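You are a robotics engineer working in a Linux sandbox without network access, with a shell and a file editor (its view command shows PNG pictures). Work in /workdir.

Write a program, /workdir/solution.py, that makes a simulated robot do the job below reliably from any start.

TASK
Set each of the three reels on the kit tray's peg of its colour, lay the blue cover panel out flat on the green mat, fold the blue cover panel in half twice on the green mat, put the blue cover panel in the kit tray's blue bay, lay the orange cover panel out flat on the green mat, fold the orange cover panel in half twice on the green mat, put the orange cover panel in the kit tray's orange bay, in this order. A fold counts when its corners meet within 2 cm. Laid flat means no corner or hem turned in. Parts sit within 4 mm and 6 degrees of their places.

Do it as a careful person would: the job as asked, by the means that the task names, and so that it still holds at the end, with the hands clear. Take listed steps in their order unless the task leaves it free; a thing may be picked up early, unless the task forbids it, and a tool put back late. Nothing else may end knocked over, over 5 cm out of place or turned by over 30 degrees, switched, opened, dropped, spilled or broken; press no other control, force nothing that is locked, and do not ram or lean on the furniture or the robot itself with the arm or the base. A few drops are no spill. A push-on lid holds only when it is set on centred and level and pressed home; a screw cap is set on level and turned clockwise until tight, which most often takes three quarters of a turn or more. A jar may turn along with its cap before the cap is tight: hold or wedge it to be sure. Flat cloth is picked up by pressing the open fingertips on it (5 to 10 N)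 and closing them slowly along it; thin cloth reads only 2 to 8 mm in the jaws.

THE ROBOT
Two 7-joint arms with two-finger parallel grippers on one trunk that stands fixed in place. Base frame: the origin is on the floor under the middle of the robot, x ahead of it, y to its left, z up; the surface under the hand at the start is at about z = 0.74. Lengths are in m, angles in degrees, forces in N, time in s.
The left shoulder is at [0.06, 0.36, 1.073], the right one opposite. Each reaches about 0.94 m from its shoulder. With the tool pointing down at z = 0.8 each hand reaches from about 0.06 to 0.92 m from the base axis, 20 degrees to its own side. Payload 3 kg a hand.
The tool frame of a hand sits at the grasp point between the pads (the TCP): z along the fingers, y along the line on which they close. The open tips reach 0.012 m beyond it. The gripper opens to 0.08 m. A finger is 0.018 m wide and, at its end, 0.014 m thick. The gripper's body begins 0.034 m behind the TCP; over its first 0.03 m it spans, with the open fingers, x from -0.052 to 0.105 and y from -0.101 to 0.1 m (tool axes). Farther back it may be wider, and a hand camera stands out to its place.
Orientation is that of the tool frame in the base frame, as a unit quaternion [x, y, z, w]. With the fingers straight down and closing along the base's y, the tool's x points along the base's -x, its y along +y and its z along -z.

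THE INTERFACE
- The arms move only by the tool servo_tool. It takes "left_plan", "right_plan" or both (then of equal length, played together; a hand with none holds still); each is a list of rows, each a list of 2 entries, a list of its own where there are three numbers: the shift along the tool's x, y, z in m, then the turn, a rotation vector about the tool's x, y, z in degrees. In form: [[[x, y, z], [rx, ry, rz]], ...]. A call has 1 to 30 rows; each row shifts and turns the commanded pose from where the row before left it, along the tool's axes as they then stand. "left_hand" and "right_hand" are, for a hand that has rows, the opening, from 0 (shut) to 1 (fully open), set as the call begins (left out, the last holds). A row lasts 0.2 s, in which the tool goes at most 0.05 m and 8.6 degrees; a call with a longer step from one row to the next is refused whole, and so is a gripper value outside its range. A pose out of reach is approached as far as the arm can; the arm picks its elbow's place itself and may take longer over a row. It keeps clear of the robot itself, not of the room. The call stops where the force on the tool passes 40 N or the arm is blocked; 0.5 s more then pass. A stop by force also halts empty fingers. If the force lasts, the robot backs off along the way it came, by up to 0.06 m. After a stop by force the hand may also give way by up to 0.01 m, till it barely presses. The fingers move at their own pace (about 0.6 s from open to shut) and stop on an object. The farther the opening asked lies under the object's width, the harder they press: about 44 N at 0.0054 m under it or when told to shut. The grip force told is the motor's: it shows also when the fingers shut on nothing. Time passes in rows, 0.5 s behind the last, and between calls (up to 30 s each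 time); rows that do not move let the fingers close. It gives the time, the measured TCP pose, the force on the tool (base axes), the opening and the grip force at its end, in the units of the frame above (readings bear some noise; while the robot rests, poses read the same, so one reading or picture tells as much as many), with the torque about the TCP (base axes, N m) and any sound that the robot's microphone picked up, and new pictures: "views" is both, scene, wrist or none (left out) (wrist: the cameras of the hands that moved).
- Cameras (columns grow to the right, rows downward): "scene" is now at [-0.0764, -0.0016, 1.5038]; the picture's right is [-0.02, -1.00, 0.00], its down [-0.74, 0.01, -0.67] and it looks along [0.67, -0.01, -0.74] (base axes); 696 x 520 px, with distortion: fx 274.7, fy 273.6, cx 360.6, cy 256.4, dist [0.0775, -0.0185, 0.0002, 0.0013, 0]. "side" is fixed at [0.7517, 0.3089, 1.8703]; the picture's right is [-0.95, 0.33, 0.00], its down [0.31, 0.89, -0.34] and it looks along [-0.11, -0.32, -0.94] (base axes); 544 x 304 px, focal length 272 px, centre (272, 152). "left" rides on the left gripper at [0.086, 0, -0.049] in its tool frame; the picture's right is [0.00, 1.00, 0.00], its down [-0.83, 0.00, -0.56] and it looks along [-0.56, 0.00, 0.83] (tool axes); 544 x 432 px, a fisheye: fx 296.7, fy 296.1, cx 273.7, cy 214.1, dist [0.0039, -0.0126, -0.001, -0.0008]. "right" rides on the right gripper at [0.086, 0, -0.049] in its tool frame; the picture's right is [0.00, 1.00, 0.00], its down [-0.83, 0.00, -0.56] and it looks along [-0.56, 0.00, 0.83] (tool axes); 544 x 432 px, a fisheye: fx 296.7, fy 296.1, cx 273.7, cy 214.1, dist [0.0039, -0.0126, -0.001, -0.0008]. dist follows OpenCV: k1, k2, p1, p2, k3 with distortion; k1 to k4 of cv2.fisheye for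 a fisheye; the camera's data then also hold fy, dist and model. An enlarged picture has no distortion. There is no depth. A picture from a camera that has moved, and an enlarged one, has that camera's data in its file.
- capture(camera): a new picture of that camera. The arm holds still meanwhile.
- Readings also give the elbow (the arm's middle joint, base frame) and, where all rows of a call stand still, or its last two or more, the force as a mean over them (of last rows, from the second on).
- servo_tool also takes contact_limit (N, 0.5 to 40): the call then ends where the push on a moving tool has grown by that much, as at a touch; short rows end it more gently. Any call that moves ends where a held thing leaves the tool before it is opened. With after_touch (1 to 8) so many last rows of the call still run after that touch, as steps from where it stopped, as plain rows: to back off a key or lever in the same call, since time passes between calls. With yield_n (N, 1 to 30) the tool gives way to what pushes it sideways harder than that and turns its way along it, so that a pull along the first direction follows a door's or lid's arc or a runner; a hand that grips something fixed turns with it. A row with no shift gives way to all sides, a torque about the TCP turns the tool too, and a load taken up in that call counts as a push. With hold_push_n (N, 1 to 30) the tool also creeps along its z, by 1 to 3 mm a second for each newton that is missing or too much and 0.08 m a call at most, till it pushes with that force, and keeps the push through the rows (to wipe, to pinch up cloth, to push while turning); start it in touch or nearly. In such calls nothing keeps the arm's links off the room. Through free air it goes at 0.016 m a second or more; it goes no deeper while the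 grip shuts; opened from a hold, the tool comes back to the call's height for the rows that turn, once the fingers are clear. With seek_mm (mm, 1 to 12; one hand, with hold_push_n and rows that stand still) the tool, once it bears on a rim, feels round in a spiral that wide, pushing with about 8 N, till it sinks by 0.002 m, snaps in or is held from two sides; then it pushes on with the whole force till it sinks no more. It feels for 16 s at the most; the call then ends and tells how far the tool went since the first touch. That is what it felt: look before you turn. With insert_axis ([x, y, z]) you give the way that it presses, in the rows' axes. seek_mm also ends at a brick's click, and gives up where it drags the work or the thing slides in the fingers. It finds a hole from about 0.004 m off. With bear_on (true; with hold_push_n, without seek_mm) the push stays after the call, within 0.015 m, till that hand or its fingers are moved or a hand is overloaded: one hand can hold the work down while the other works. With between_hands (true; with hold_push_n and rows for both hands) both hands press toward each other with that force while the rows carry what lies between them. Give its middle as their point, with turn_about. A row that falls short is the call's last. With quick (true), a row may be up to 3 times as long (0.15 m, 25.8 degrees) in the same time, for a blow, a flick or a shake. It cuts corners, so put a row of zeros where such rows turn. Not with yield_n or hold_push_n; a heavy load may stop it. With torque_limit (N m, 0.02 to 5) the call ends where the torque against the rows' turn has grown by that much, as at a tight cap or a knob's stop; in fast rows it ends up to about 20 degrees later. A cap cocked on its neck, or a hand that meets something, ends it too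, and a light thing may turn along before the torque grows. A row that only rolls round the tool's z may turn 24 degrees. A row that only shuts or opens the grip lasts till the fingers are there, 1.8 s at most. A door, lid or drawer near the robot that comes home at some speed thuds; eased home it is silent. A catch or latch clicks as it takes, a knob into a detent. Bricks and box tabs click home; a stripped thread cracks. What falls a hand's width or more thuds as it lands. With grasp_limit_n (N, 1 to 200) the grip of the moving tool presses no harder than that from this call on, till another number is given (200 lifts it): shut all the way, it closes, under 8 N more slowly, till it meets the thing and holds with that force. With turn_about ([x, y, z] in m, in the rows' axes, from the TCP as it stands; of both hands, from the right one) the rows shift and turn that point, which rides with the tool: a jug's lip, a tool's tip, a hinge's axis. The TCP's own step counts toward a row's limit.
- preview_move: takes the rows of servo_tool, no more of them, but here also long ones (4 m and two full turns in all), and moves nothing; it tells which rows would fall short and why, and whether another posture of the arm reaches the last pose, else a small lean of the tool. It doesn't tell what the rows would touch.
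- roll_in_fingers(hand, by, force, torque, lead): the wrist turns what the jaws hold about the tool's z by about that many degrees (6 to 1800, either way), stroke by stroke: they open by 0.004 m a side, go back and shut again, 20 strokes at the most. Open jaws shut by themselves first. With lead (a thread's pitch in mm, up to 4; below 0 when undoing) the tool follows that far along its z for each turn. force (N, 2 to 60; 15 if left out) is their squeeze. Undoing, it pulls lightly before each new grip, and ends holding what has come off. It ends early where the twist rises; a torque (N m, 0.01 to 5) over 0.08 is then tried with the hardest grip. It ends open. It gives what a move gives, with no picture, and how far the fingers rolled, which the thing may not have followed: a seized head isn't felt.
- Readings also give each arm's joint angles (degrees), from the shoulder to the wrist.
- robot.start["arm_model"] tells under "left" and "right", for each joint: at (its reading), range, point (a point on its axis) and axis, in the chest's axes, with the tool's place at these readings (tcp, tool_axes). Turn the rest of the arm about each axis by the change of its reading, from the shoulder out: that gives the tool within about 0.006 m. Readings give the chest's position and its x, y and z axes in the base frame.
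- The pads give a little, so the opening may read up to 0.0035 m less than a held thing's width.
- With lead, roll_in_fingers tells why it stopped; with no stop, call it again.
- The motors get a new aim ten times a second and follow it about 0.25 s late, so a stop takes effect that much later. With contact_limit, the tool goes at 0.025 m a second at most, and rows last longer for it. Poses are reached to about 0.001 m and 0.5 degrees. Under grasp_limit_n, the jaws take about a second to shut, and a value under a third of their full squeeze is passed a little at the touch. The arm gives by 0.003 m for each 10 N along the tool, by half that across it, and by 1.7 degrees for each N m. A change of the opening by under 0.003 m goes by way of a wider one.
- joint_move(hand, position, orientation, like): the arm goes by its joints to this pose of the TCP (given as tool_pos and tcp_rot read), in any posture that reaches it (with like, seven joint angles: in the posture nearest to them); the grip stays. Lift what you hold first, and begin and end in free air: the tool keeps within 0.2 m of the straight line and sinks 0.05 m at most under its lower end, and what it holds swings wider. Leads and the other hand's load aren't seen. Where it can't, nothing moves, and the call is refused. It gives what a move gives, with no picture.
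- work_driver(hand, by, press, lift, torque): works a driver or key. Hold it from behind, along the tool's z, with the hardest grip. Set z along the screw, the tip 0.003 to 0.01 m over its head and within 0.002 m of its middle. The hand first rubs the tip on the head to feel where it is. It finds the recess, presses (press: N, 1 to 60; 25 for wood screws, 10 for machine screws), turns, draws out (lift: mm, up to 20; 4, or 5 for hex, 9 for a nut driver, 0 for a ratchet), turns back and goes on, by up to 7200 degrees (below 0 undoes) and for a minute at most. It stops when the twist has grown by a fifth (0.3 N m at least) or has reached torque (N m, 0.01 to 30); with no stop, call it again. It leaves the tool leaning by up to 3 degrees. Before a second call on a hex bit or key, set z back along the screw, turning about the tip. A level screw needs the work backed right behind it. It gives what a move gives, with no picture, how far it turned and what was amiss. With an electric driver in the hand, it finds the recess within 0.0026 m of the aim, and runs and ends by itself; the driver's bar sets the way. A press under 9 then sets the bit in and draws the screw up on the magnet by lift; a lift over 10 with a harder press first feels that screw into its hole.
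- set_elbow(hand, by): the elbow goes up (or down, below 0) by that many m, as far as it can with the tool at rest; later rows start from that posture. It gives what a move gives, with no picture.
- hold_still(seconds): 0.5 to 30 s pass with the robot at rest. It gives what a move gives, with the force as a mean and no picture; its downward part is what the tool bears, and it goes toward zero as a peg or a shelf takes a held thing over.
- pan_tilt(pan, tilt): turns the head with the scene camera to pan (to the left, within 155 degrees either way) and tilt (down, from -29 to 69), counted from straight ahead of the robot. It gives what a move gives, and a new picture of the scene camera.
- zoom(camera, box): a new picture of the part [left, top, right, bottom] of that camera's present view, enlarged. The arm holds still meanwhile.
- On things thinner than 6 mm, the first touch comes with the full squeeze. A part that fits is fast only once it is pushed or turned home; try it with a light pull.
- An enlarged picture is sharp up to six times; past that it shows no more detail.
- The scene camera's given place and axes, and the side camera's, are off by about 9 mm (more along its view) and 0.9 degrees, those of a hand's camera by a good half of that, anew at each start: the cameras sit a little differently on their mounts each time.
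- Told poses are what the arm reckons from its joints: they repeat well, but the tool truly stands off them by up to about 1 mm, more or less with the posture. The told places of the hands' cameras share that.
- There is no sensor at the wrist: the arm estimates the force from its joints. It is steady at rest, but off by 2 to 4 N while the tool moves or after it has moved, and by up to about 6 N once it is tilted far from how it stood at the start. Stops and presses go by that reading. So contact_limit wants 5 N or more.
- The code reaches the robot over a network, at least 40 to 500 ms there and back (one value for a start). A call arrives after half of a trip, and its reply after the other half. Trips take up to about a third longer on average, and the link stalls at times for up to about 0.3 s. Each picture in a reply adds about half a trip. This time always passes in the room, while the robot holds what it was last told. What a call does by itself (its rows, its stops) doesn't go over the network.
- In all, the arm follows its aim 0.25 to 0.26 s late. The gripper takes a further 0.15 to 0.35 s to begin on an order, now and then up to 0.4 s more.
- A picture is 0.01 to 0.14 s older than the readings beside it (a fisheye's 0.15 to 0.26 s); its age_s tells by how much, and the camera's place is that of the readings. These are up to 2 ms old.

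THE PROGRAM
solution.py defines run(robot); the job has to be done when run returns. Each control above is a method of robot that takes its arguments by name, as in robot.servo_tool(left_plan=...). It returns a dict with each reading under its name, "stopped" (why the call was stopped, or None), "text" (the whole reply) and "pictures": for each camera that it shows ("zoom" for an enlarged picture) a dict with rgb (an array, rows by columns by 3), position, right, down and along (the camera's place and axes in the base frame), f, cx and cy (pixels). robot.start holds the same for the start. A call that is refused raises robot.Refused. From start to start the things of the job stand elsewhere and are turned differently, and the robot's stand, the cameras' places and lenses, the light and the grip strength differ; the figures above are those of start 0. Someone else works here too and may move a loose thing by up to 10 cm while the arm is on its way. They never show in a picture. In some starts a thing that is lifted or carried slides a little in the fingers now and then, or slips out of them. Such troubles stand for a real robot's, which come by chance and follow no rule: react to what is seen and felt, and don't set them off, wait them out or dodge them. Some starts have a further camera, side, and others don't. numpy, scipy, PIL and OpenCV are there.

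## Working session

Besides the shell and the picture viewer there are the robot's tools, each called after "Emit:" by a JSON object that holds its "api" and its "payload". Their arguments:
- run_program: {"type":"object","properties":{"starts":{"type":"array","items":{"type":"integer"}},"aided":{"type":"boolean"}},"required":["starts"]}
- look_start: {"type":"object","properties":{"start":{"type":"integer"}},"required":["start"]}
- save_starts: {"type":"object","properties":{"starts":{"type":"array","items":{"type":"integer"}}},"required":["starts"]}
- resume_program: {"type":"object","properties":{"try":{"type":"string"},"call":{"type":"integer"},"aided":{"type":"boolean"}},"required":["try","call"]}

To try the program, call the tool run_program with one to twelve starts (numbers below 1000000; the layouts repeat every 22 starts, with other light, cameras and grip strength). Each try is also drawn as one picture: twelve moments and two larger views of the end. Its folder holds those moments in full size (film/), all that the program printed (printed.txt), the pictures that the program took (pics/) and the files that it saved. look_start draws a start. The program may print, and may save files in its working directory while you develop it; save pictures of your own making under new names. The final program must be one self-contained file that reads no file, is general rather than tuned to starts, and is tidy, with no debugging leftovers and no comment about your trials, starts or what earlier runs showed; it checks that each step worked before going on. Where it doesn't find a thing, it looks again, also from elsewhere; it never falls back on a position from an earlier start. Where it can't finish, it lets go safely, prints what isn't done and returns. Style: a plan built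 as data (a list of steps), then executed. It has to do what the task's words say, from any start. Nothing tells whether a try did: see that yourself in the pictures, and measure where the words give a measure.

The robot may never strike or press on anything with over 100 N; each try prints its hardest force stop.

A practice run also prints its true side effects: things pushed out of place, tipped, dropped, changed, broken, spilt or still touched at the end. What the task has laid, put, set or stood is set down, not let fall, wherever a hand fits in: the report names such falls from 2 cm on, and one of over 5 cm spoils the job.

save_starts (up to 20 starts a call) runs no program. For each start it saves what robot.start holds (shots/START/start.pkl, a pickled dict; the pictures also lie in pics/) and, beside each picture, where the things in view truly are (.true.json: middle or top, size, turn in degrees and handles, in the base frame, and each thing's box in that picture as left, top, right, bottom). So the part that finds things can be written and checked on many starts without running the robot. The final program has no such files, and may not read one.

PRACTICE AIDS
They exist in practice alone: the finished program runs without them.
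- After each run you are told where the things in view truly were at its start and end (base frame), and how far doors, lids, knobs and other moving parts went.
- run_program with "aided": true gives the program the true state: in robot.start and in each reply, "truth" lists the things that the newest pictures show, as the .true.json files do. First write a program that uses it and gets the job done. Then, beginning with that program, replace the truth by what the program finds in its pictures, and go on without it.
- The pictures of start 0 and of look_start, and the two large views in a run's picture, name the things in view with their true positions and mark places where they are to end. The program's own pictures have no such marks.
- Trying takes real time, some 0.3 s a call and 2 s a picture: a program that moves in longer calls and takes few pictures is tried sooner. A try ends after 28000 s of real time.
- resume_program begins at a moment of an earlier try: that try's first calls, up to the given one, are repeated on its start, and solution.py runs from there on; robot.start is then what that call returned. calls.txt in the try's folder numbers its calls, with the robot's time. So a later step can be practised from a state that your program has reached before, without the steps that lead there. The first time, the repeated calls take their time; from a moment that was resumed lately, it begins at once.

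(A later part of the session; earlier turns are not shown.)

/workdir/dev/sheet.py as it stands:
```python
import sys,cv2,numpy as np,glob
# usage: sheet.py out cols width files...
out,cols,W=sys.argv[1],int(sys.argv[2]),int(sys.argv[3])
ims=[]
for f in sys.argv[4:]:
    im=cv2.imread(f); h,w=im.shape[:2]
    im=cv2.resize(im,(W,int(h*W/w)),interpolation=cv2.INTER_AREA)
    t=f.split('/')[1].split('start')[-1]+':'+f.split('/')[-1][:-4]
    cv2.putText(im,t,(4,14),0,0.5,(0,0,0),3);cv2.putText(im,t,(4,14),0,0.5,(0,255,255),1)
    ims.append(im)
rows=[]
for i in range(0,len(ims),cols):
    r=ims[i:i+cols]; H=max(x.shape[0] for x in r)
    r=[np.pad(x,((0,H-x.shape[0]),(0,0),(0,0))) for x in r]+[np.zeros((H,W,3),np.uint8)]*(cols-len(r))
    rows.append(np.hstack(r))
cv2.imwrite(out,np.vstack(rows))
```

Emit:
{"api": "run_program", "payload": {"starts": [18,40,62,84,106,128,150,172,194,216,238,260], "aided": true}}

```text
start 18: the program ran to its end; ended at 94 s after 50 calls; force stops 0; side effects: sk blue is still touched; picture: runs/040_start18/film.png
truly, at the start (base frame, m): kit tray middle [0.573, -0.461, 0.775], turned 93.0 degrees; orange thread reel middle [0.721, -0.237, 0.765], turned -95.0 degrees; blue thread reel middle [0.789, -0.08, 0.765], turned 156.0 degrees; elastic reel middle [0.707, -0.064, 0.757], turned -94.0 degrees; blue cover panel middle [0.401, 0.231, 0.738], its own corners [[0.272, 0.398, 0.693], [0.281, 0.058, 0.713], [0.547, 0.068, 0.742], [0.524, 0.409, 0.741]], 98% lying open; green mat top [0.49, -0.085, 0.742], turned -90.0 degrees; kit tray's blue bay top [0.688, -0.454, 0.744], turned 93.0 degrees; orange cover panel middle [0.664, 0.266, 0.741], its own corners [[0.789, 0.074, 0.74], [0.827, 0.413,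 0.74], [0.548, 0.452, 0.741], [0.51, 0.113, 0.743]], 100% lying open; kit tray's orange bay top [0.458, -0.467, 0.744], turned 93.0 degrees
truly, at the end (base frame, m): kit tray middle [0.573, -0.461, 0.775], turned 93.0 degrees; orange thread reel middle [0.721, -0.237, 0.765], turned -95.0 degrees; blue thread reel middle [0.789, -0.08, 0.765], turned 156.0 degrees; elastic reel middle [0.707, -0.064, 0.757], turned -94.0 degrees; blue cover panel middle [0.488, -0.046, 0.861], its own corners [[0.465, -0.025, 0.779], [0.437, -0.058, 0.747], [0.507, -0.054, 0.743], [0.52, -0.019, 0.774]], 16% lying open; green mat top [0.49, -0.085, 0.742], turned -90.0 degrees; kit tray's blue bay top [0.688, -0.454, 0.744], turned 93.0 degrees; orange cover panel middle [0.752, 0.327, 0.74], its own corners [[0.876, 0.133, 0.74], [0.916, 0.472, 0.74], [0.637, 0.513, 0.741], [0.598, 0.174, 0.74]], 100% lying open; kit tray's orange bay top [0.458, -0.467, 0.744], turned 93.0 degrees
truly, parts that move: top grey cabinet drawer slides from 0 (shut) to 315 (open) mm: 0 at the start, 0 to 0 on the way, 0 at the end; second grey cabinet drawer slides from 0 (shut) to 315 (open) mm: 0 at the start, 0 to 0 on the way, 0 at the end
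variant 0
PINCH 54.8:7:7.0/55.1:6:6.5 1.9:6:7.0/1.9:6:6.5 1.6:6:7.0/1.6:7:6.5 [33]
fold1 t74[38] b 345,72,3 353,68,2 634,70,2 627,70,4 top 15 open 0.53 d 9 281 7 282 289 274
PINCH 55.4:8:5.8 10.0:8:5.9 6.5:6:6.0 [45]
pinched[46] b 364,57,3 353,61,4 634,64,2 609,64,5 top 48 open 0.43 d 11 281 25 245 270 256
SHORT right [ 4.8900e-01 -5.6000e-02  9.6200e-01  8.9843e+01  2.8151e+01  3.5000e-02] [ 4.70e-01 -5.50e-02  9.95e-01  9.00e+01  3.20e+01  0.00e+00] ['right hand out of reach, approached as far as the arm can: row 1 (row 1: the arm would meet the other arm; short by 0.019 m and 2.0 degrees)', "right joints allow a turn about the tool's z of: [140.0, -170.0]"]

start 40: the program ran to its end; ended at 111 s after 61 calls; force stops 0; side effects: none; picture: runs/040_start40/film.png
truly, at the start (base frame, m): kit tray middle [0.573, -0.461, 0.775], turned 93.0 degrees; orange thread reel middle [0.721, -0.237, 0.765], turned -95.0 degrees; blue thread reel middle [0.789, -0.08, 0.765], turned 156.0 degrees; elastic reel middle [0.707, -0.064, 0.757], turned -94.0 degrees; blue cover panel middle [0.401, 0.231, 0.738], its own corners [[0.272, 0.398, 0.693], [0.281, 0.058, 0.713], [0.547, 0.068, 0.742], [0.524, 0.409, 0.741]], 98% lying open; green mat top [0.49, -0.085, 0.742], turned -90.0 degrees; kit tray's blue bay top [0.688, -0.454, 0.744], turned 93.0 degrees; orange cover panel middle [0.664, 0.266, 0.741], its own corners [[0.789, 0.074, 0.74], [0.827, 0.413, 0.74], [0.548, 0.452, 0.741], [0.51, 0.113, 0.743]], 100% lying open; kit tray's orange bay top [0.458, -0.467, 0.744], turned 93.0 degrees
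truly, at the end (base frame, m): kit tray middle [0.573, -0.461, 0.775], turned 93.0 degrees; orange thread reel middle [0.721, -0.237, 0.765], turned -95.0 degrees; blue thread reel middle [0.789, -0.08, 0.765], turned 156.0 degrees; elastic reel middle [0.707, -0.064, 0.757], turned -94.0 degrees; blue cover panel middle [0.538, -0.058, 0.755], its own corners [[0.468, 0.031, 0.762], [0.435, -0.1, 0.75], [0.423, -0.11, 0.747], [0.476, -0.035, 0.744]], 28% lying open; green mat top [0.49, -0.085, 0.742], turned -90.0 degrees; kit tray's blue bay top [0.688, -0.454, 0.744], turned 93.0 degrees; orange cover panel middle [0.753, 0.325, 0.74], its own corners [[0.876, 0.131, 0.74], [0.917, 0.47, 0.74], [0.637, 0.511, 0.741], [0.599, 0.172, 0.742]], 100% lying open; kit tray's orange bay top [0.458, -0.467, 0.744], turned 93.0 degrees
truly, parts that move: top grey cabinet drawer slides from 0 (shut) to 315 (open) mm: 0 at the start, 0 to 0 on the way, 0 at the end; second grey cabinet drawer slides from 0 (shut) to 315 (open) mm: 0 at the start, 0 to 0 on the way, 0 at the end
variant 1
PINCH 55.0:6:6.5/55.0:7:6.3 11.7:6:6.5/2.2:5:6.3 10.0:6:6.5/1.9:5:6.4 [33]
fold1 t75[38] b 343,58,3 357,56,2 639,57,2 625,54,7 top 27 open 0.51 d 14 282 15 282 296 268
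PINCH 54.8:7:5.9 7.6:10:6.0 7.6:7:6.0 [44]
pinched[45] b 380,57,3 357,54,4 638,50,2 600,43,7 top 56 open 0.46 d 23 281 38 220 258 243
hang[50] @476,-40 -34,68,69 -30,-70,51 10,-19,33 53,22,81 top 253 MAX 138
held[52] @455,-27 31,96,5 -19,-52,8 -33,-64,5 21,21,0 top 42 MAX 172
hang[55] @464,-42 3,86,73 -37,-50,54 -9,-55,32 42,18,83 top 253 MAX 147
held[57] @454,-55 17,81,26 -15,-45,5 -27,-55,3 23,20,6 top 64 MAX 145
fold2[61] @450,-54 18,84,20 -16,-47,8 -28,-56,5 25,18,2 top 61 MAX 149

start 62: the program ran to its end; ended at 98 s after 53 calls; force stops 0; side effects: sk blue is still touched; picture: runs/040_start62/film.png
truly, at the start (base frame, m): kit tray middle [0.573, -0.461, 0.775], turned 93.0 degrees; orange thread reel middle [0.721, -0.237, 0.765], turned -95.0 degrees; blue thread reel middle [0.789, -0.08, 0.765], turned 156.0 degrees; elastic reel middle [0.707, -0.064, 0.757], turned -94.0 degrees; blue cover panel middle [0.401, 0.231, 0.738], its own corners [[0.272, 0.398, 0.693], [0.281, 0.058, 0.713], [0.547, 0.068, 0.742], [0.524, 0.409, 0.741]], 98% lying open; green mat top [0.49, -0.085, 0.742], turned -90.0 degrees; kit tray's blue bay top [0.688, -0.454, 0.744], turned 93.0 degrees; orange cover panel middle [0.664, 0.266, 0.741], its own corners [[0.789, 0.074, 0.74], [0.827, 0.413, 0.74], [0.548, 0.452, 0.741], [0.51, 0.113, 0.743]], 100% lying open; kit tray's orange bay top [0.458, -0.467, 0.744], turned 93.0 degrees
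truly, at the end (base frame, m): kit tray middle [0.573, -0.461, 0.775], turned 93.0 degrees; orange thread reel middle [0.721, -0.237, 0.765], turned -95.0 degrees; blue thread reel middle [0.789, -0.08, 0.765], turned 156.0 degrees; elastic reel middle [0.707, -0.064, 0.757], turned -94.0 degrees; blue cover panel middle [0.489, -0.057, 0.876], its own corners [[0.473, -0.042, 0.783], [0.456, -0.108, 0.775], [0.501, -0.078, 0.759], [0.52, -0.028, 0.782]], 14% lying open; green mat top [0.49, -0.085, 0.742], turned -90.0 degrees; kit tray's blue bay top [0.688, -0.454, 0.744], turned 93.0 degrees; orange cover panel middle [0.747, 0.332, 0.74], its own corners [[0.861, 0.132, 0.74], [0.918, 0.469, 0.74], [0.642, 0.524, 0.741], [0.585, 0.188, 0.74]], 100% lying open; kit tray's orange bay top [0.458, -0.467, 0.744], turned 93.0 degrees
truly, parts that move: top grey cabinet drawer slides from 0 (shut) to 315 (open) mm: 0 at the start, 0 to 0 on the way, 0 at the end; second grey cabinet drawer slides from 0 (shut) to 315 (open) mm: 0 at the start, 0 to 0 on the way, 0 at the end
variant 2
PINCH 55.1:8:6.6/54.7:7:6.2 1.9:7:6.7/2.3:6:6.2 1.9:6:6.6/1.9:6:6.3 [35]
fold1 t77[40] b 353,71,3 363,64,2 645,54,2 634,54,5 top 28 open 0.5 d 12 282 11 281 292 271
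PINCH 40.3:8:5.6 1.9:8:5.7 1.5:9:5.8 [48]
pinched[49] b 362,52,4 363,57,3 645,51,2 628,44,5 top 59 open 0.45 d 5 282 18 266 283 265
SHORT right [ 4.9200e-01 -6.1000e-02  9.8200e-01  8.7250e+01  3.0842e+01  7.4000e-02] [ 4.70e-01 -5.50e-02  9.95e-01  9.00e+01  3.20e+01  0.00e+00] ['right hand out of reach, approached as far as the arm can: row 1 (row 1: the arm would meet the other arm; short by 0.013 m and 2.0 degrees)', "right joints allow a turn about the tool's z of: [130.0, -180.0]"]

start 84: the program ran to its end; ended at 95 s after 50 calls; force stops 0; side effects: sk blue is still touched; picture: runs/040_start84/film.png
truly, at the start (base frame, m): kit tray middle [0.573, -0.461, 0.775], turned 93.0 degrees; orange thread reel middle [0.721, -0.237, 0.765], turned -95.0 degrees; blue thread reel middle [0.789, -0.08, 0.765], turned 156.0 degrees; elastic reel middle [0.707, -0.064, 0.757], turned -94.0 degrees; blue cover panel middle [0.401, 0.231, 0.738], its own corners [[0.272, 0.398, 0.693], [0.281, 0.058, 0.713], [0.547, 0.068, 0.742], [0.524, 0.409, 0.741]], 98% lying open; green mat top [0.49, -0.085, 0.742], turned -90.0 degrees; kit tray's blue bay top [0.688, -0.454, 0.744], turned 93.0 degrees; orange cover panel middle [0.664, 0.266, 0.741], its own corners [[0.789, 0.074, 0.74], [0.827, 0.413, 0.74], [0.548, 0.452, 0.741], [0.51, 0.113, 0.743]], 100% lying open; kit tray's orange bay top [0.458, -0.467, 0.744], turned 93.0 degrees
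truly, at the end (base frame, m): kit tray middle [0.573, -0.461, 0.775], turned 93.0 degrees; orange thread reel middle [0.721, -0.237, 0.765], turned -95.0 degrees; blue thread reel middle [0.789, -0.08, 0.765], turned 156.0 degrees; elastic reel middle [0.707, -0.064, 0.757], turned -94.0 degrees; blue cover panel middle [0.484, -0.055, 0.856], its own corners [[0.484, -0.034, 0.758], [0.461, -0.083, 0.747], [0.507, -0.08, 0.75], [0.509, 0.003, 0.761]], 16% lying open; green mat top [0.49, -0.085, 0.742], turned -90.0 degrees; kit tray's blue bay top [0.688, -0.454, 0.744], turned 93.0 degrees; orange cover panel middle [0.753, 0.325, 0.74], its own corners [[0.876, 0.132, 0.74], [0.917, 0.471, 0.74], [0.638, 0.512, 0.741], [0.599, 0.173, 0.74]], 100% lying open; kit tray's orange bay top [0.458, -0.467, 0.744], turned 93.0 degrees
truly, parts that move: top grey cabinet drawer slides from 0 (shut) to 315 (open) mm: 0 at the start, 0 to 0 on the way, 0 at the end; second grey cabinet drawer slides from 0 (shut) to 315 (open) mm: 0 at the start, 0 to 0 on the way, 0 at the end
variant 3
PINCH 54.9:7:6.4/54.9:7:6.9 2.1:7:6.6/2.1:8:6.9 1.8:8:6.6/1.8:8:6.9 [34]
fold1 t79[39] b 333,55,2 350,65,2 631,68,2 615,67,5 top 16 open 0.53 d 19 281 16 282 298 265
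PINCH 39.6:6:6.3 8.1:6:6.2 1.8:6:6.4 [45]
pinched[46] b 337,41,3 351,56,2 632,59,2 613,61,5 top 50 open 0.47 d 20 281 19 276 295 262
SHORT right [ 4.8500e-01 -5.6000e-02  9.5600e-01  9.1336e+01  2.7326e+01  8.0000e-03] [ 4.70e-01 -5.50e-02  9.95e-01  9.00e+01  3.20e+01  0.00e+00] ['right hand out of reach, approached as far as the arm can: row 1 (row 1: the arm would meet the other arm; short by 0.021 m and 2.0 degrees)', "right joints allow a turn about the tool's z of: [150.0, -180.0]"]

start 106: the program ran to its end; ended at 138 s after 64 calls; force stops 0; side effects: none; picture: runs/040_start106/film.png
truly, at the start (base frame, m): kit tray middle [0.573, -0.461, 0.775], turned 93.0 degrees; orange thread reel middle [0.721, -0.237, 0.765], turned -95.0 degrees; blue thread reel middle [0.789, -0.08, 0.765], turned 156.0 degrees; elastic reel middle [0.707, -0.064, 0.757], turned -94.0 degrees; blue cover panel middle [0.401, 0.231, 0.738], its own corners [[0.272, 0.398, 0.693], [0.281, 0.058, 0.713], [0.547, 0.068, 0.742], [0.524, 0.409, 0.741]], 98% lying open; green mat top [0.49, -0.085, 0.742], turned -90.0 degrees; kit tray's blue bay top [0.688, -0.454, 0.744], turned 93.0 degrees; orange cover panel middle [0.664, 0.266, 0.741], its own corners [[0.789, 0.074, 0.74], [0.827, 0.413, 0.74], [0.548, 0.452, 0.741], [0.51, 0.113, 0.743]], 100% lying open; kit tray's orange bay top [0.458, -0.467, 0.744], turned 93.0 degrees
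truly, at the end (base frame, m): kit tray middle [0.573, -0.461, 0.775], turned 93.0 degrees; orange thread reel middle [0.721, -0.237, 0.765], turned -95.0 degrees; blue thread reel middle [0.789, -0.08, 0.765], turned 156.0 degrees; elastic reel middle [0.707, -0.064, 0.757], turned -94.0 degrees; blue cover panel middle [0.493, -0.019, 0.746], its own corners [[0.359, 0.063, 0.743], [0.354, 0.061, 0.742], [0.633, 0.063, 0.742], [0.615, 0.053, 0.746]], 50% lying open; green mat top [0.49, -0.085, 0.742], turned -90.0 degrees; kit tray's blue bay top [0.688, -0.454, 0.744], turned 93.0 degrees; orange cover panel middle [0.753, 0.325, 0.74], its own corners [[0.876, 0.132, 0.74], [0.917, 0.471, 0.74], [0.637, 0.511, 0.741], [0.598, 0.173, 0.74]], 100% lying open; kit tray's orange bay top [0.458, -0.467, 0.744], turned 93.0 degrees
truly, parts that move: top grey cabinet drawer slides from 0 (shut) to 315 (open) mm: 0 at the start, 0 to 0 on the way, 0 at the end; second grey cabinet drawer slides from 0 (shut) to 315 (open) mm: 0 at the start, 0 to 0 on the way, 0 at the end
variant 4
PINCH 55.0:9:6.8/55.0:7:6.6 2.0:8:6.8/2.0:5:6.6 2.0:8:6.8/2.0:5:6.6 [35]
fold1 t89[40] b 344,72,3 352,68,2 633,70,2 626,69,5 top 16 open 0.52 d 9 281 7 282 289 274
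PINCH 54.9:6:5.9 8.5:6:6.0 8.5:6:6.0 [47]
pinched[48] b 359,57,3 353,61,2 634,64,2 617,54,6 top 55 open 0.46 d 7 281 20 258 275 264
STOP 49 stopped in row 5 (right hand): the held thing left the tool; the commanded pose 
hang[53] @490,60 -131,3,1 -136,1,0 143,3,0 125,-7,4 top 26 MAX 279
held[55] @490,60 -131,3,1 -136,1,0 143,3,0 125,-7,4 top 26 MAX 279
hang[58] @490,60 -131,3,1 -136,1,0 143,3,0 125,-7,4 top 26 MAX 279
held[60] @490,60 -131,3,1 -136,1,0 143,3,0 125,-7,4 top 26 MAX 279
fold2[64] @490,60 -131,3,1 -136,1,0 143,3,0 125,-7,4 top 26 MAX 279

start 128: the program ran to its end; ended at 111 s after 61 calls; force stops 0; side effects: none; picture: runs/040_start128/film.png
truly, at the start (base frame, m): kit tray middle [0.573, -0.461, 0.775], turned 93.0 degrees; orange thread reel middle [0.721, -0.237, 0.765], turned -95.0 degrees; blue thread reel middle [0.789, -0.08, 0.765], turned 156.0 degrees; elastic reel middle [0.707, -0.064, 0.757], turned -94.0 degrees; blue cover panel middle [0.401, 0.231, 0.738], its own corners [[0.272, 0.398, 0.693], [0.281, 0.058, 0.713], [0.547, 0.068, 0.742], [0.524, 0.409, 0.741]], 98% lying open; green mat top [0.49, -0.085, 0.742], turned -90.0 degrees; kit tray's blue bay top [0.688, -0.454, 0.744], turned 93.0 degrees; orange cover panel middle [0.664, 0.266, 0.741], its own corners [[0.789, 0.074, 0.74], [0.827, 0.413, 0.74], [0.548, 0.452, 0.741], [0.51, 0.113, 0.743]], 100% lying open; kit tray's orange bay top [0.458, -0.467, 0.744], turned 93.0 degrees
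truly, at the end (base frame, m): kit tray middle [0.573, -0.461, 0.775], turned 93.0 degrees; orange thread reel middle [0.721, -0.237, 0.765], turned -95.0 degrees; blue thread reel middle [0.789, -0.08, 0.765], turned 156.0 degrees; elastic reel middle [0.707, -0.064, 0.757], turned -94.0 degrees; blue cover panel middle [0.535, -0.045, 0.75], its own corners [[0.446, 0.011, 0.746], [0.433, -0.1, 0.749], [0.421, -0.055, 0.746], [0.454, 0.029, 0.742]], 33% lying open; green mat top [0.49, -0.085, 0.742], turned -90.0 degrees; kit tray's blue bay top [0.688, -0.454, 0.744], turned 93.0 degrees; orange cover panel middle [0.753, 0.325, 0.74], its own corners [[0.879, 0.133, 0.74], [0.915, 0.473, 0.74], [0.635, 0.51, 0.741], [0.602, 0.17, 0.742]], 100% lying open; kit tray's orange bay top [0.458, -0.467, 0.744], turned 93.0 degrees
truly, parts that move: top grey cabinet drawer slides from 0 (shut) to 315 (open) mm: 0 at the start, 0 to 0 on the way, 0 at the end; second grey cabinet drawer slides from 0 (shut) to 315 (open) mm: 0 at the start, 0 to 0 on the way, 0 at the end
variant 5
PINCH 55.1:6:6.7/55.1:8:6.5 1.8:9:6.8/2.1:8:6.6 1.8:8:6.8/2.1:9:6.5 [33]
fold1 t74[38] b 353,71,4 362,66,3 644,56,2 635,53,5 top 25 open 0.51 d 10 282 9 282 291 273
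PINCH 54.6:6:5.9 4.2:4:6.3 4.2:5:6.3 [44]
pinched[45] b 361,57,5 363,61,5 643,40,2 629,29,5 top 57 open 0.45 d 4 280 18 269 282 267
hang[50] @461,-26 -3,13,67 -19,-39,43 5,2,42 18,23,64 top 251 MAX 75
held[52] @439,-28 11,13,10 -6,-48,24 -13,-7,4 9,42,0 top 73 MAX 94
hang[55] @461,-25 -13,17,70 -20,-49,45 18,-23,39 17,54,74 top 252 MAX 113
held[57] @442,-30 9,34,3 -1,-70,26 -19,-26,5 12,60,0 top 62 MAX 133
fold2[61] @438,-29 8,40,4 -6,-71,7 -18,-26,4 16,58,0 top 50 MAX 131

start 150: the program ran to its end; ended at 121 s after 65 calls; force stops 0; side effects: none; picture: runs/040_start150/film.png
truly, at the start (base frame, m): kit tray middle [0.573, -0.46, 0.775], turned 93.0 degrees; orange thread reel middle [0.721, -0.237, 0.765], turned -95.0 degrees; blue thread reel middle [0.789, -0.08, 0.765], turned 156.0 degrees; elastic reel middle [0.707, -0.064, 0.757], turned -94.0 degrees; blue cover panel middle [0.401, 0.231, 0.738], its own corners [[0.272, 0.398, 0.693], [0.281, 0.058, 0.713], [0.547, 0.069, 0.742], [0.524, 0.409, 0.741]], 98% lying open; green mat top [0.49, -0.085, 0.742], turned -90.0 degrees; kit tray's blue bay top [0.689, -0.454, 0.744], turned 93.0 degrees; orange cover panel middle [0.664, 0.266, 0.741], its own corners [[0.789, 0.074, 0.74], [0.827, 0.413, 0.74], [0.547, 0.452, 0.741], [0.51, 0.113, 0.743]], 100% lying open; kit tray's orange bay top [0.458, -0.467, 0.744], turned 93.0 degrees
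truly, at the end (base frame, m): kit tray middle [0.573, -0.46, 0.775], turned 93.0 degrees; orange thread reel middle [0.721, -0.237, 0.765], turned -95.0 degrees; blue thread reel middle [0.789, -0.08, 0.765], turned 156.0 degrees; elastic reel middle [0.707, -0.064, 0.757], turned -94.0 degrees; blue cover panel middle [0.527, -0.041, 0.75], its own corners [[0.442, -0.036, 0.744], [0.436, -0.108, 0.748], [0.416, -0.095, 0.742], [0.442, 0.002, 0.742]], 28% lying open; green mat top [0.49, -0.085, 0.742], turned -90.0 degrees; kit tray's blue bay top [0.689, -0.454, 0.744], turned 93.0 degrees; orange cover panel middle [0.753, 0.326, 0.74], its own corners [[0.877, 0.133, 0.74], [0.917, 0.472, 0.74], [0.637, 0.512, 0.741], [0.6, 0.173, 0.742]], 100% lying open; kit tray's orange bay top [0.458, -0.467, 0.744], turned 93.0 degrees
truly, parts that move: top grey cabinet drawer slides from 0 (shut) to 315 (open) mm: 0 at the start, 0 to 0 on the way, 0 at the end; second grey cabinet drawer slides from 0 (shut) to 315 (open) mm: 0 at the start, 0 to 0 on the way, 0 at the end
variant 6
PINCH 55.0:8:6.4/55.0:8:6.6 2.0:6:6.4/2.3:8:6.9 2.0:6:6.5/2.0:8:6.8 [36]
fold1 t82[41] b 354,73,3 364,67,2 645,52,2 635,53,5 top 24 open 0.5 d 11 281 10 281 291 271
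PINCH 40.2:9:6.1 4.3:7:6.4 2.0:7:6.4 [48]
pinched[49] b 366,59,3 364,60,3 645,48,2 631,38,5 top 52 open 0.46 d 2 281 17 265 279 267
hang[54] @470,-36 -31,17,70 -42,-10,47 21,-12,27 51,6,69 top 255 MAX 97
held[56] @445,-68 9,21,5 3,-46,7 -21,-27,0 10,53,0 top 54 MAX 98
hang[59] @474,-53 -7,20,70 -21,-41,49 4,-33,30 25,54,64 top 255 MAX 107
held[61] @440,-60 13,18,3 3,-48,9 -18,-34,0 2,62,0 top 41 MAX 110
fold2[65] @434,-59 8,23,2 2,-49,6 -18,-36,0 8,61,0 top 41 MAX 110

start 172: the program ran to its end; ended at 121 s after 61 calls; force stops 0; side effects: none; picture: runs/040_start172/film.png
truly, at the start (base frame, m): kit tray middle [0.573, -0.461, 0.775], turned 93.0 degrees; orange thread reel middle [0.721, -0.237, 0.765], turned -95.0 degrees; blue thread reel middle [0.789, -0.08, 0.765], turned 156.0 degrees; elastic reel middle [0.707, -0.064, 0.757], turned -94.0 degrees; blue cover panel middle [0.401, 0.231, 0.738], its own corners [[0.272, 0.398, 0.693], [0.281, 0.058, 0.713], [0.547, 0.068, 0.742], [0.524, 0.409, 0.741]], 98% lying open; green mat top [0.49, -0.085, 0.742], turned -90.0 degrees; kit tray's blue bay top [0.688, -0.454, 0.744], turned 93.0 degrees; orange cover panel middle [0.664, 0.266, 0.741], its own corners [[0.789, 0.074, 0.74], [0.827, 0.413, 0.74], [0.548, 0.452, 0.741], [0.51, 0.113, 0.743]], 100% lying open; kit tray's orange bay top [0.458, -0.467, 0.744], turned 93.0 degrees
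truly, at the end (base frame, m): kit tray middle [0.573, -0.461, 0.775], turned 93.0 degrees; orange thread reel middle [0.721, -0.237, 0.765], turned -95.0 degrees; blue thread reel middle [0.789, -0.08, 0.765], turned 156.0 degrees; elastic reel middle [0.707, -0.064, 0.757], turned -94.0 degrees; blue cover panel middle [0.539, -0.025, 0.748], its own corners [[0.442, 0.023, 0.743], [0.436, -0.017, 0.745], [0.429, -0.019, 0.743], [0.466, 0.054, 0.742]], 30% lying open; green mat top [0.49, -0.085, 0.742], turned -90.0 degrees; kit tray's blue bay top [0.688, -0.454, 0.744], turned 93.0 degrees; orange cover panel middle [0.754, 0.324, 0.74], its own corners [[0.88, 0.132, 0.74], [0.916, 0.472, 0.74], [0.636, 0.508, 0.741], [0.604, 0.169, 0.742]], 100% lying open; kit tray's orange bay top [0.458, -0.467, 0.744], turned 93.0 degrees
truly, parts that move: top grey cabinet drawer slides from 0 (shut) to 315 (open) mm: 0 at the start, 0 to 0 on the way, 0 at the end; second grey cabinet drawer slides from 0 (shut) to 315 (open) mm: 0 at the start, 0 to 0 on the way, 0 at the end
variant 7
PINCH 55.0:6:6.5/55.0:8:6.6 2.0:5:6.4/2.2:4:6.7 2.0:6:6.4/2.2:5:6.6 [33]
fold1 t80[38] b 352,72,3 362,66,2 644,54,2 632,58,4 top 25 open 0.5 d 11 282 12 280 292 270
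PINCH 39.8:6:6.2 6.5:5:6.5 6.5:5:6.5 [44]
pinched[45] b 358,57,3 363,59,3 644,52,2 629,47,5 top 55 open 0.46 d 5 281 16 271 286 266
hang[50] @473,-9 -35,1,67 7,-13,49 26,-8,37 4,20,63 top 251 MAX 69
held[52] @447,9 4,8,1 1,-13,5 -17,-22,1 11,28,0 top 54 MAX 57
hang[55] @473,-13 -37,-6,66 6,-16,55 33,-11,40 -2,34,66 top 251 MAX 75
held[57] @447,9 3,9,2 -5,-25,3 -17,-29,1 19,45,0 top 51 MAX 82
fold2[61] @443,10 -1,13,1 -7,-27,3 -14,-29,1 23,44,0 top 43 MAX 82

start 194: the program ran to its end; ended at 110 s after 57 calls; force stops 0; side effects: none; picture: runs/040_start194/film.png
truly, at the start (base frame, m): kit tray middle [0.573, -0.46, 0.775], turned 93.0 degrees; orange thread reel middle [0.721, -0.237, 0.765], turned -95.0 degrees; blue thread reel middle [0.789, -0.08, 0.765], turned 156.0 degrees; elastic reel middle [0.707, -0.064, 0.757], turned -94.0 degrees; blue cover panel middle [0.401, 0.231, 0.738], its own corners [[0.272, 0.398, 0.693], [0.281, 0.058, 0.713], [0.547, 0.069, 0.742], [0.524, 0.409, 0.741]], 98% lying open; green mat top [0.49, -0.085, 0.742], turned -90.0 degrees; kit tray's blue bay top [0.689, -0.454, 0.744], turned 93.0 degrees; orange cover panel middle [0.664, 0.266, 0.741], its own corners [[0.789, 0.074, 0.74], [0.827, 0.413, 0.74], [0.547, 0.452, 0.741], [0.51, 0.113, 0.743]], 100% lying open; kit tray's orange bay top [0.458, -0.467, 0.744], turned 93.0 degrees
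truly, at the end (base frame, m): kit tray middle [0.573, -0.46, 0.775], turned 93.0 degrees; orange thread reel middle [0.721, -0.237, 0.765], turned -95.0 degrees; blue thread reel middle [0.789, -0.08, 0.765], turned 156.0 degrees; elastic reel middle [0.707, -0.064, 0.757], turned -94.0 degrees; blue cover panel middle [0.509, -0.056, 0.746], its own corners [[0.437, 0.031, 0.744], [0.437, 0.021, 0.742], [0.441, 0.021, 0.742], [0.459, 0.028, 0.742]], 26% lying open; green mat top [0.49, -0.085, 0.742], turned -90.0 degrees; kit tray's blue bay top [0.689, -0.454, 0.744], turned 93.0 degrees; orange cover panel middle [0.754, 0.326, 0.74], its own corners [[0.878, 0.133, 0.74], [0.917, 0.472, 0.74], [0.637, 0.512, 0.741], [0.601, 0.172, 0.742]], 100% lying open; kit tray's orange bay top [0.458, -0.467, 0.744], turned 93.0 degrees
truly, parts that move: top grey cabinet drawer slides from 0 (shut) to 315 (open) mm: 0 at the start, 0 to 0 on the way, 0 at the end; second grey cabinet drawer slides from 0 (shut) to 315 (open) mm: 0 at the start, 0 to 0 on the way, 0 at the end
variant 8
PINCH 54.8:6:6.4/55.0:9:6.6 1.6:7:6.6/1.8:8:7.0 1.6:6:6.6/1.8:9:7.0 [35]
fold1 t79[40] b 345,73,3 352,68,2 633,68,2 627,68,5 top 16 open 0.52 d 8 281 6 282 288 275
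PINCH 55.2:7:6.3/54.8:6:5.9 2.2:8:6.7/2.6:7:6.0 2.2:10:6.7/2.2:4:6.1 [48]
pinched[49] b 366,68,3 367,62,2 615,65,2 596,71,5 top 25 open 0.44 d 6 248 20 230 249 229
hang[51] @471,19 -12,2,27 -1,-10,25 -1,1,32 13,8,48 top 169 MAX 33
held[53] @443,24 -6,4,2 -6,-5,0 -3,-3,0 16,4,0 top 29 MAX 24
fold2[57] @444,25 -7,6,2 -7,-4,0 -3,-4,0 16,3,0 top 28 MAX 23

start 216: the program ran to its end; ended at 102 s after 56 calls; force stops 0; side effects: none; picture: runs/040_start216/film.png
truly, at the start (base frame, m): kit tray middle [0.573, -0.461, 0.775], turned 93.0 degrees; orange thread reel middle [0.721, -0.237, 0.765], turned -95.0 degrees; blue thread reel middle [0.789, -0.08, 0.765], turned 156.0 degrees; elastic reel middle [0.707, -0.064, 0.757], turned -94.0 degrees; blue cover panel middle [0.401, 0.231, 0.738], its own corners [[0.272, 0.398, 0.693], [0.281, 0.058, 0.713], [0.547, 0.068, 0.742], [0.524, 0.409, 0.741]], 98% lying open; green mat top [0.49, -0.085, 0.742], turned -90.0 degrees; kit tray's blue bay top [0.688, -0.454, 0.744], turned 93.0 degrees; orange cover panel middle [0.664, 0.266, 0.741], its own corners [[0.789, 0.074, 0.74], [0.827, 0.413, 0.74], [0.548, 0.452, 0.741], [0.51, 0.113, 0.743]], 100% lying open; kit tray's orange bay top [0.458, -0.467, 0.744], turned 93.0 degrees
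truly, at the end (base frame, m): kit tray middle [0.573, -0.461, 0.775], turned 93.0 degrees; orange thread reel middle [0.721, -0.237, 0.765], turned -95.0 degrees; blue thread reel middle [0.789, -0.08, 0.765], turned 156.0 degrees; elastic reel middle [0.707, -0.064, 0.757], turned -94.0 degrees; blue cover panel middle [0.493, -0.082, 0.753], its own corners [[0.438, 0.036, 0.742], [0.423, -0.068, 0.742], [0.483, -0.048, 0.742], [0.442, -0.003, 0.742]], 30% lying open; green mat top [0.49, -0.085, 0.742], turned -90.0 degrees; kit tray's blue bay top [0.688, -0.454, 0.744], turned 93.0 degrees; orange cover panel middle [0.754, 0.326, 0.74], its own corners [[0.877, 0.132, 0.74], [0.917, 0.472, 0.74], [0.638, 0.512, 0.741], [0.6, 0.173, 0.741]], 100% lying open; kit tray's orange bay top [0.458, -0.467, 0.744], turned 93.0 degrees
truly, parts that move: top grey cabinet drawer slides from 0 (shut) to 315 (open) mm: 0 at the start, 0 to 0 on the way, 0 at the end; second grey cabinet drawer slides from 0 (shut) to 315 (open) mm: 0 at the start, 0 to 0 on the way, 0 at the end
variant 9
PINCH 55.1:7:6.4/55.1:6:5.9 3.0:6:6.4/1.9:4:5.9 3.0:6:6.4/1.6:5:5.9 [34]
fold1 t74[39] b 344,72,3 354,68,2 635,67,2 626,68,4 top 15 open 0.52 d 10 281 9 282 291 272
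PINCH 55.4:7:6.8/55.4:9:5.3 1.9:7:6.7/2.4:2:5.8 1.6:6:6.7/2.2:3:5.7 [47]
pinched[48] b 372,73,3 355,54,2 626,56,2 614,57,4 top 50 open 0.45 d 25 271 12 242 254 259
hang[50] @465,-20 -24,48,32 -38,-41,0 45,-28,0 18,22,28 top 167 MAX 108
held[52] @446,-22 -8,52,0 -24,-46,0 36,-25,0 -6,18,0 top 59 MAX 99
fold2[56] @446,-21 -8,57,0 -23,-47,0 37,-27,0 -4,18,0 top 45 MAX 105

start 238: the program ran to its end; ended at 101 s after 56 calls; force stops 0; side effects: none; picture: runs/040_start238/film.png
truly, at the start (base frame, m): kit tray middle [0.573, -0.461, 0.775], turned 93.0 degrees; orange thread reel middle [0.721, -0.237, 0.765], turned -95.0 degrees; blue thread reel middle [0.789, -0.08, 0.765], turned 156.0 degrees; elastic reel middle [0.707, -0.064, 0.757], turned -94.0 degrees; blue cover panel middle [0.401, 0.231, 0.738], its own corners [[0.272, 0.398, 0.693], [0.281, 0.058, 0.713], [0.547, 0.068, 0.742], [0.524, 0.409, 0.741]], 98% lying open; green mat top [0.49, -0.085, 0.742], turned -90.0 degrees; kit tray's blue bay top [0.688, -0.454, 0.744], turned 93.0 degrees; orange cover panel middle [0.664, 0.266, 0.741], its own corners [[0.789, 0.074, 0.74], [0.827, 0.413, 0.74], [0.548, 0.452, 0.741], [0.51, 0.113, 0.743]], 100% lying open; kit tray's orange bay top [0.458, -0.467, 0.744], turned 93.0 degrees
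truly, at the end (base frame, m): kit tray middle [0.573, -0.461, 0.775], turned 93.0 degrees; orange thread reel middle [0.721, -0.237, 0.765], turned -95.0 degrees; blue thread reel middle [0.789, -0.08, 0.765], turned 156.0 degrees; elastic reel middle [0.707, -0.064, 0.757], turned -94.0 degrees; blue cover panel middle [0.509, -0.056, 0.747], its own corners [[0.436, 0.03, 0.744], [0.435, 0.02, 0.742], [0.441, 0.019, 0.742], [0.456, 0.024, 0.742]], 25% lying open; green mat top [0.49, -0.085, 0.742], turned -90.0 degrees; kit tray's blue bay top [0.688, -0.454, 0.744], turned 93.0 degrees; orange cover panel middle [0.754, 0.326, 0.74], its own corners [[0.877, 0.132, 0.74], [0.918, 0.471, 0.74], [0.639, 0.512, 0.741], [0.599, 0.174, 0.74]], 100% lying open; kit tray's orange bay top [0.458, -0.467, 0.744], turned 93.0 degrees
truly, parts that move: top grey cabinet drawer slides from 0 (shut) to 315 (open) mm: 0 at the start, 0 to 0 on the way, 0 at the end; second grey cabinet drawer slides from 0 (shut) to 315 (open) mm: 0 at the start, 0 to 0 on the way, 0 at the end
variant 10
PINCH 55.0:8:6.4/55.0:6:6.5 2.1:6:6.5/2.1:8:6.4 1.8:6:6.4/1.8:8:6.4 [34]
fold1 t72[39] b 345,73,3 352,68,2 634,69,2 627,69,4 top 16 open 0.52 d 8 282 7 282 289 275
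PINCH 55.2:6:7.1/55.2:10:6.1 9.7:8:7.1/2.3:2:6.2 2.5:7:7.1/2.3:1:6.4 [47]
pinched[48] b 366,69,5 366,64,2 616,67,2 601,71,5 top 38 open 0.43 d 5 250 15 235 250 235
hang[50] @468,20 -16,1,26 4,-10,24 -0,3,29 14,6,43 top 166 MAX 35
held[52] @442,22 -5,5,2 -7,-3,1 -1,-3,0 14,3,0 top 27 MAX 22
fold2[56] @442,23 -6,7,2 -7,-3,0 -1,-4,0 14,1,0 top 23 MAX 21

start 260: the program ran to its end; ended at 124 s after 58 calls; force stops 0; side effects: none; picture: runs/040_start260/film.png
truly, at the start (base frame, m): kit tray middle [0.573, -0.461, 0.775], turned 93.0 degrees; orange thread reel middle [0.721, -0.237, 0.765], turned -95.0 degrees; blue thread reel middle [0.789, -0.08, 0.765], turned 156.0 degrees; elastic reel middle [0.707, -0.064, 0.757], turned -94.0 degrees; blue cover panel middle [0.401, 0.231, 0.738], its own corners [[0.272, 0.398, 0.693], [0.281, 0.058, 0.713], [0.547, 0.068, 0.742], [0.524, 0.409, 0.741]], 98% lying open; green mat top [0.49, -0.085, 0.742], turned -90.0 degrees; kit tray's blue bay top [0.688, -0.454, 0.744], turned 93.0 degrees; orange cover panel middle [0.664, 0.266, 0.741], its own corners [[0.789, 0.074, 0.74], [0.827, 0.413, 0.74], [0.548, 0.452, 0.741], [0.51, 0.113, 0.743]], 100% lying open; kit tray's orange bay top [0.458, -0.467, 0.744], turned 93.0 degrees
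truly, at the end (base frame, m): kit tray middle [0.573, -0.461, 0.775], turned 93.0 degrees; orange thread reel middle [0.721, -0.237, 0.765], turned -95.0 degrees; blue thread reel middle [0.789, -0.08, 0.765], turned 156.0 degrees; elastic reel middle [0.707, -0.064, 0.757], turned -94.0 degrees; blue cover panel middle [0.496, -0.074, 0.751], its own corners [[0.437, 0.036, 0.747], [0.443, -0.041, 0.742], [0.478, -0.064, 0.742], [0.45, 0.019, 0.742]], 30% lying open; green mat top [0.49, -0.085, 0.742], turned -90.0 degrees; kit tray's blue bay top [0.688, -0.454, 0.744], turned 93.0 degrees; orange cover panel middle [0.753, 0.326, 0.74], its own corners [[0.876, 0.133, 0.74], [0.917, 0.472, 0.74], [0.638, 0.513, 0.741], [0.599, 0.174, 0.74]], 100% lying open; kit tray's orange bay top [0.458, -0.467, 0.744], turned 93.0 degrees
truly, parts that move: top grey cabinet drawer slides from 0 (shut) to 315 (open) mm: 0 at the start, 0 to 0 on the way, 0 at the end; second grey cabinet drawer slides from 0 (shut) to 315 (open) mm: 0 at the start, 0 to 0 on the way, 0 at the end
variant 11
PINCH 55.1:7:6.4/55.1:7:6.4 1.8:5:6.4/1.8:7:6.2 1.8:5:6.4/1.8:6:6.2 [36]
fold1 t90[41] b 344,70,3 352,65,2 633,68,2 626,68,4 top 15 open 0.53 d 9 281 7 282 289 274
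PINCH 54.9:8:6.6/55.1:8:5.6 10.9:11:6.5/2.3:4:5.7 8.8:10:6.5/2.3:3:5.9 [49]
pinched[50] b 368,69,3 358,56,4 613,67,2 603,67,4 top 37 open 0.45 d 16 255 10 235 245 245
hang[52] @466,-10 -28,40,33 -19,-21,0 35,-46,0 10,28,40 top 168 MAX 112
held[54] @454,-14 -11,43,0 -11,-27,0 24,-50,0 -2,33,0 top 50 MAX 99
fold2[58] @452,-12 -15,48,5 -9,-28,0 26,-52,0 -2,32,0 top 32 MAX 108
```

```bash
cd /workdir; python3 dev/sheet.py dev/s.png 7 270 $(for s in 18 40 62 106; do ls -v runs/040_start$s/pics/*zoom.png | tail -7; done)
```

```text
(no output)
```

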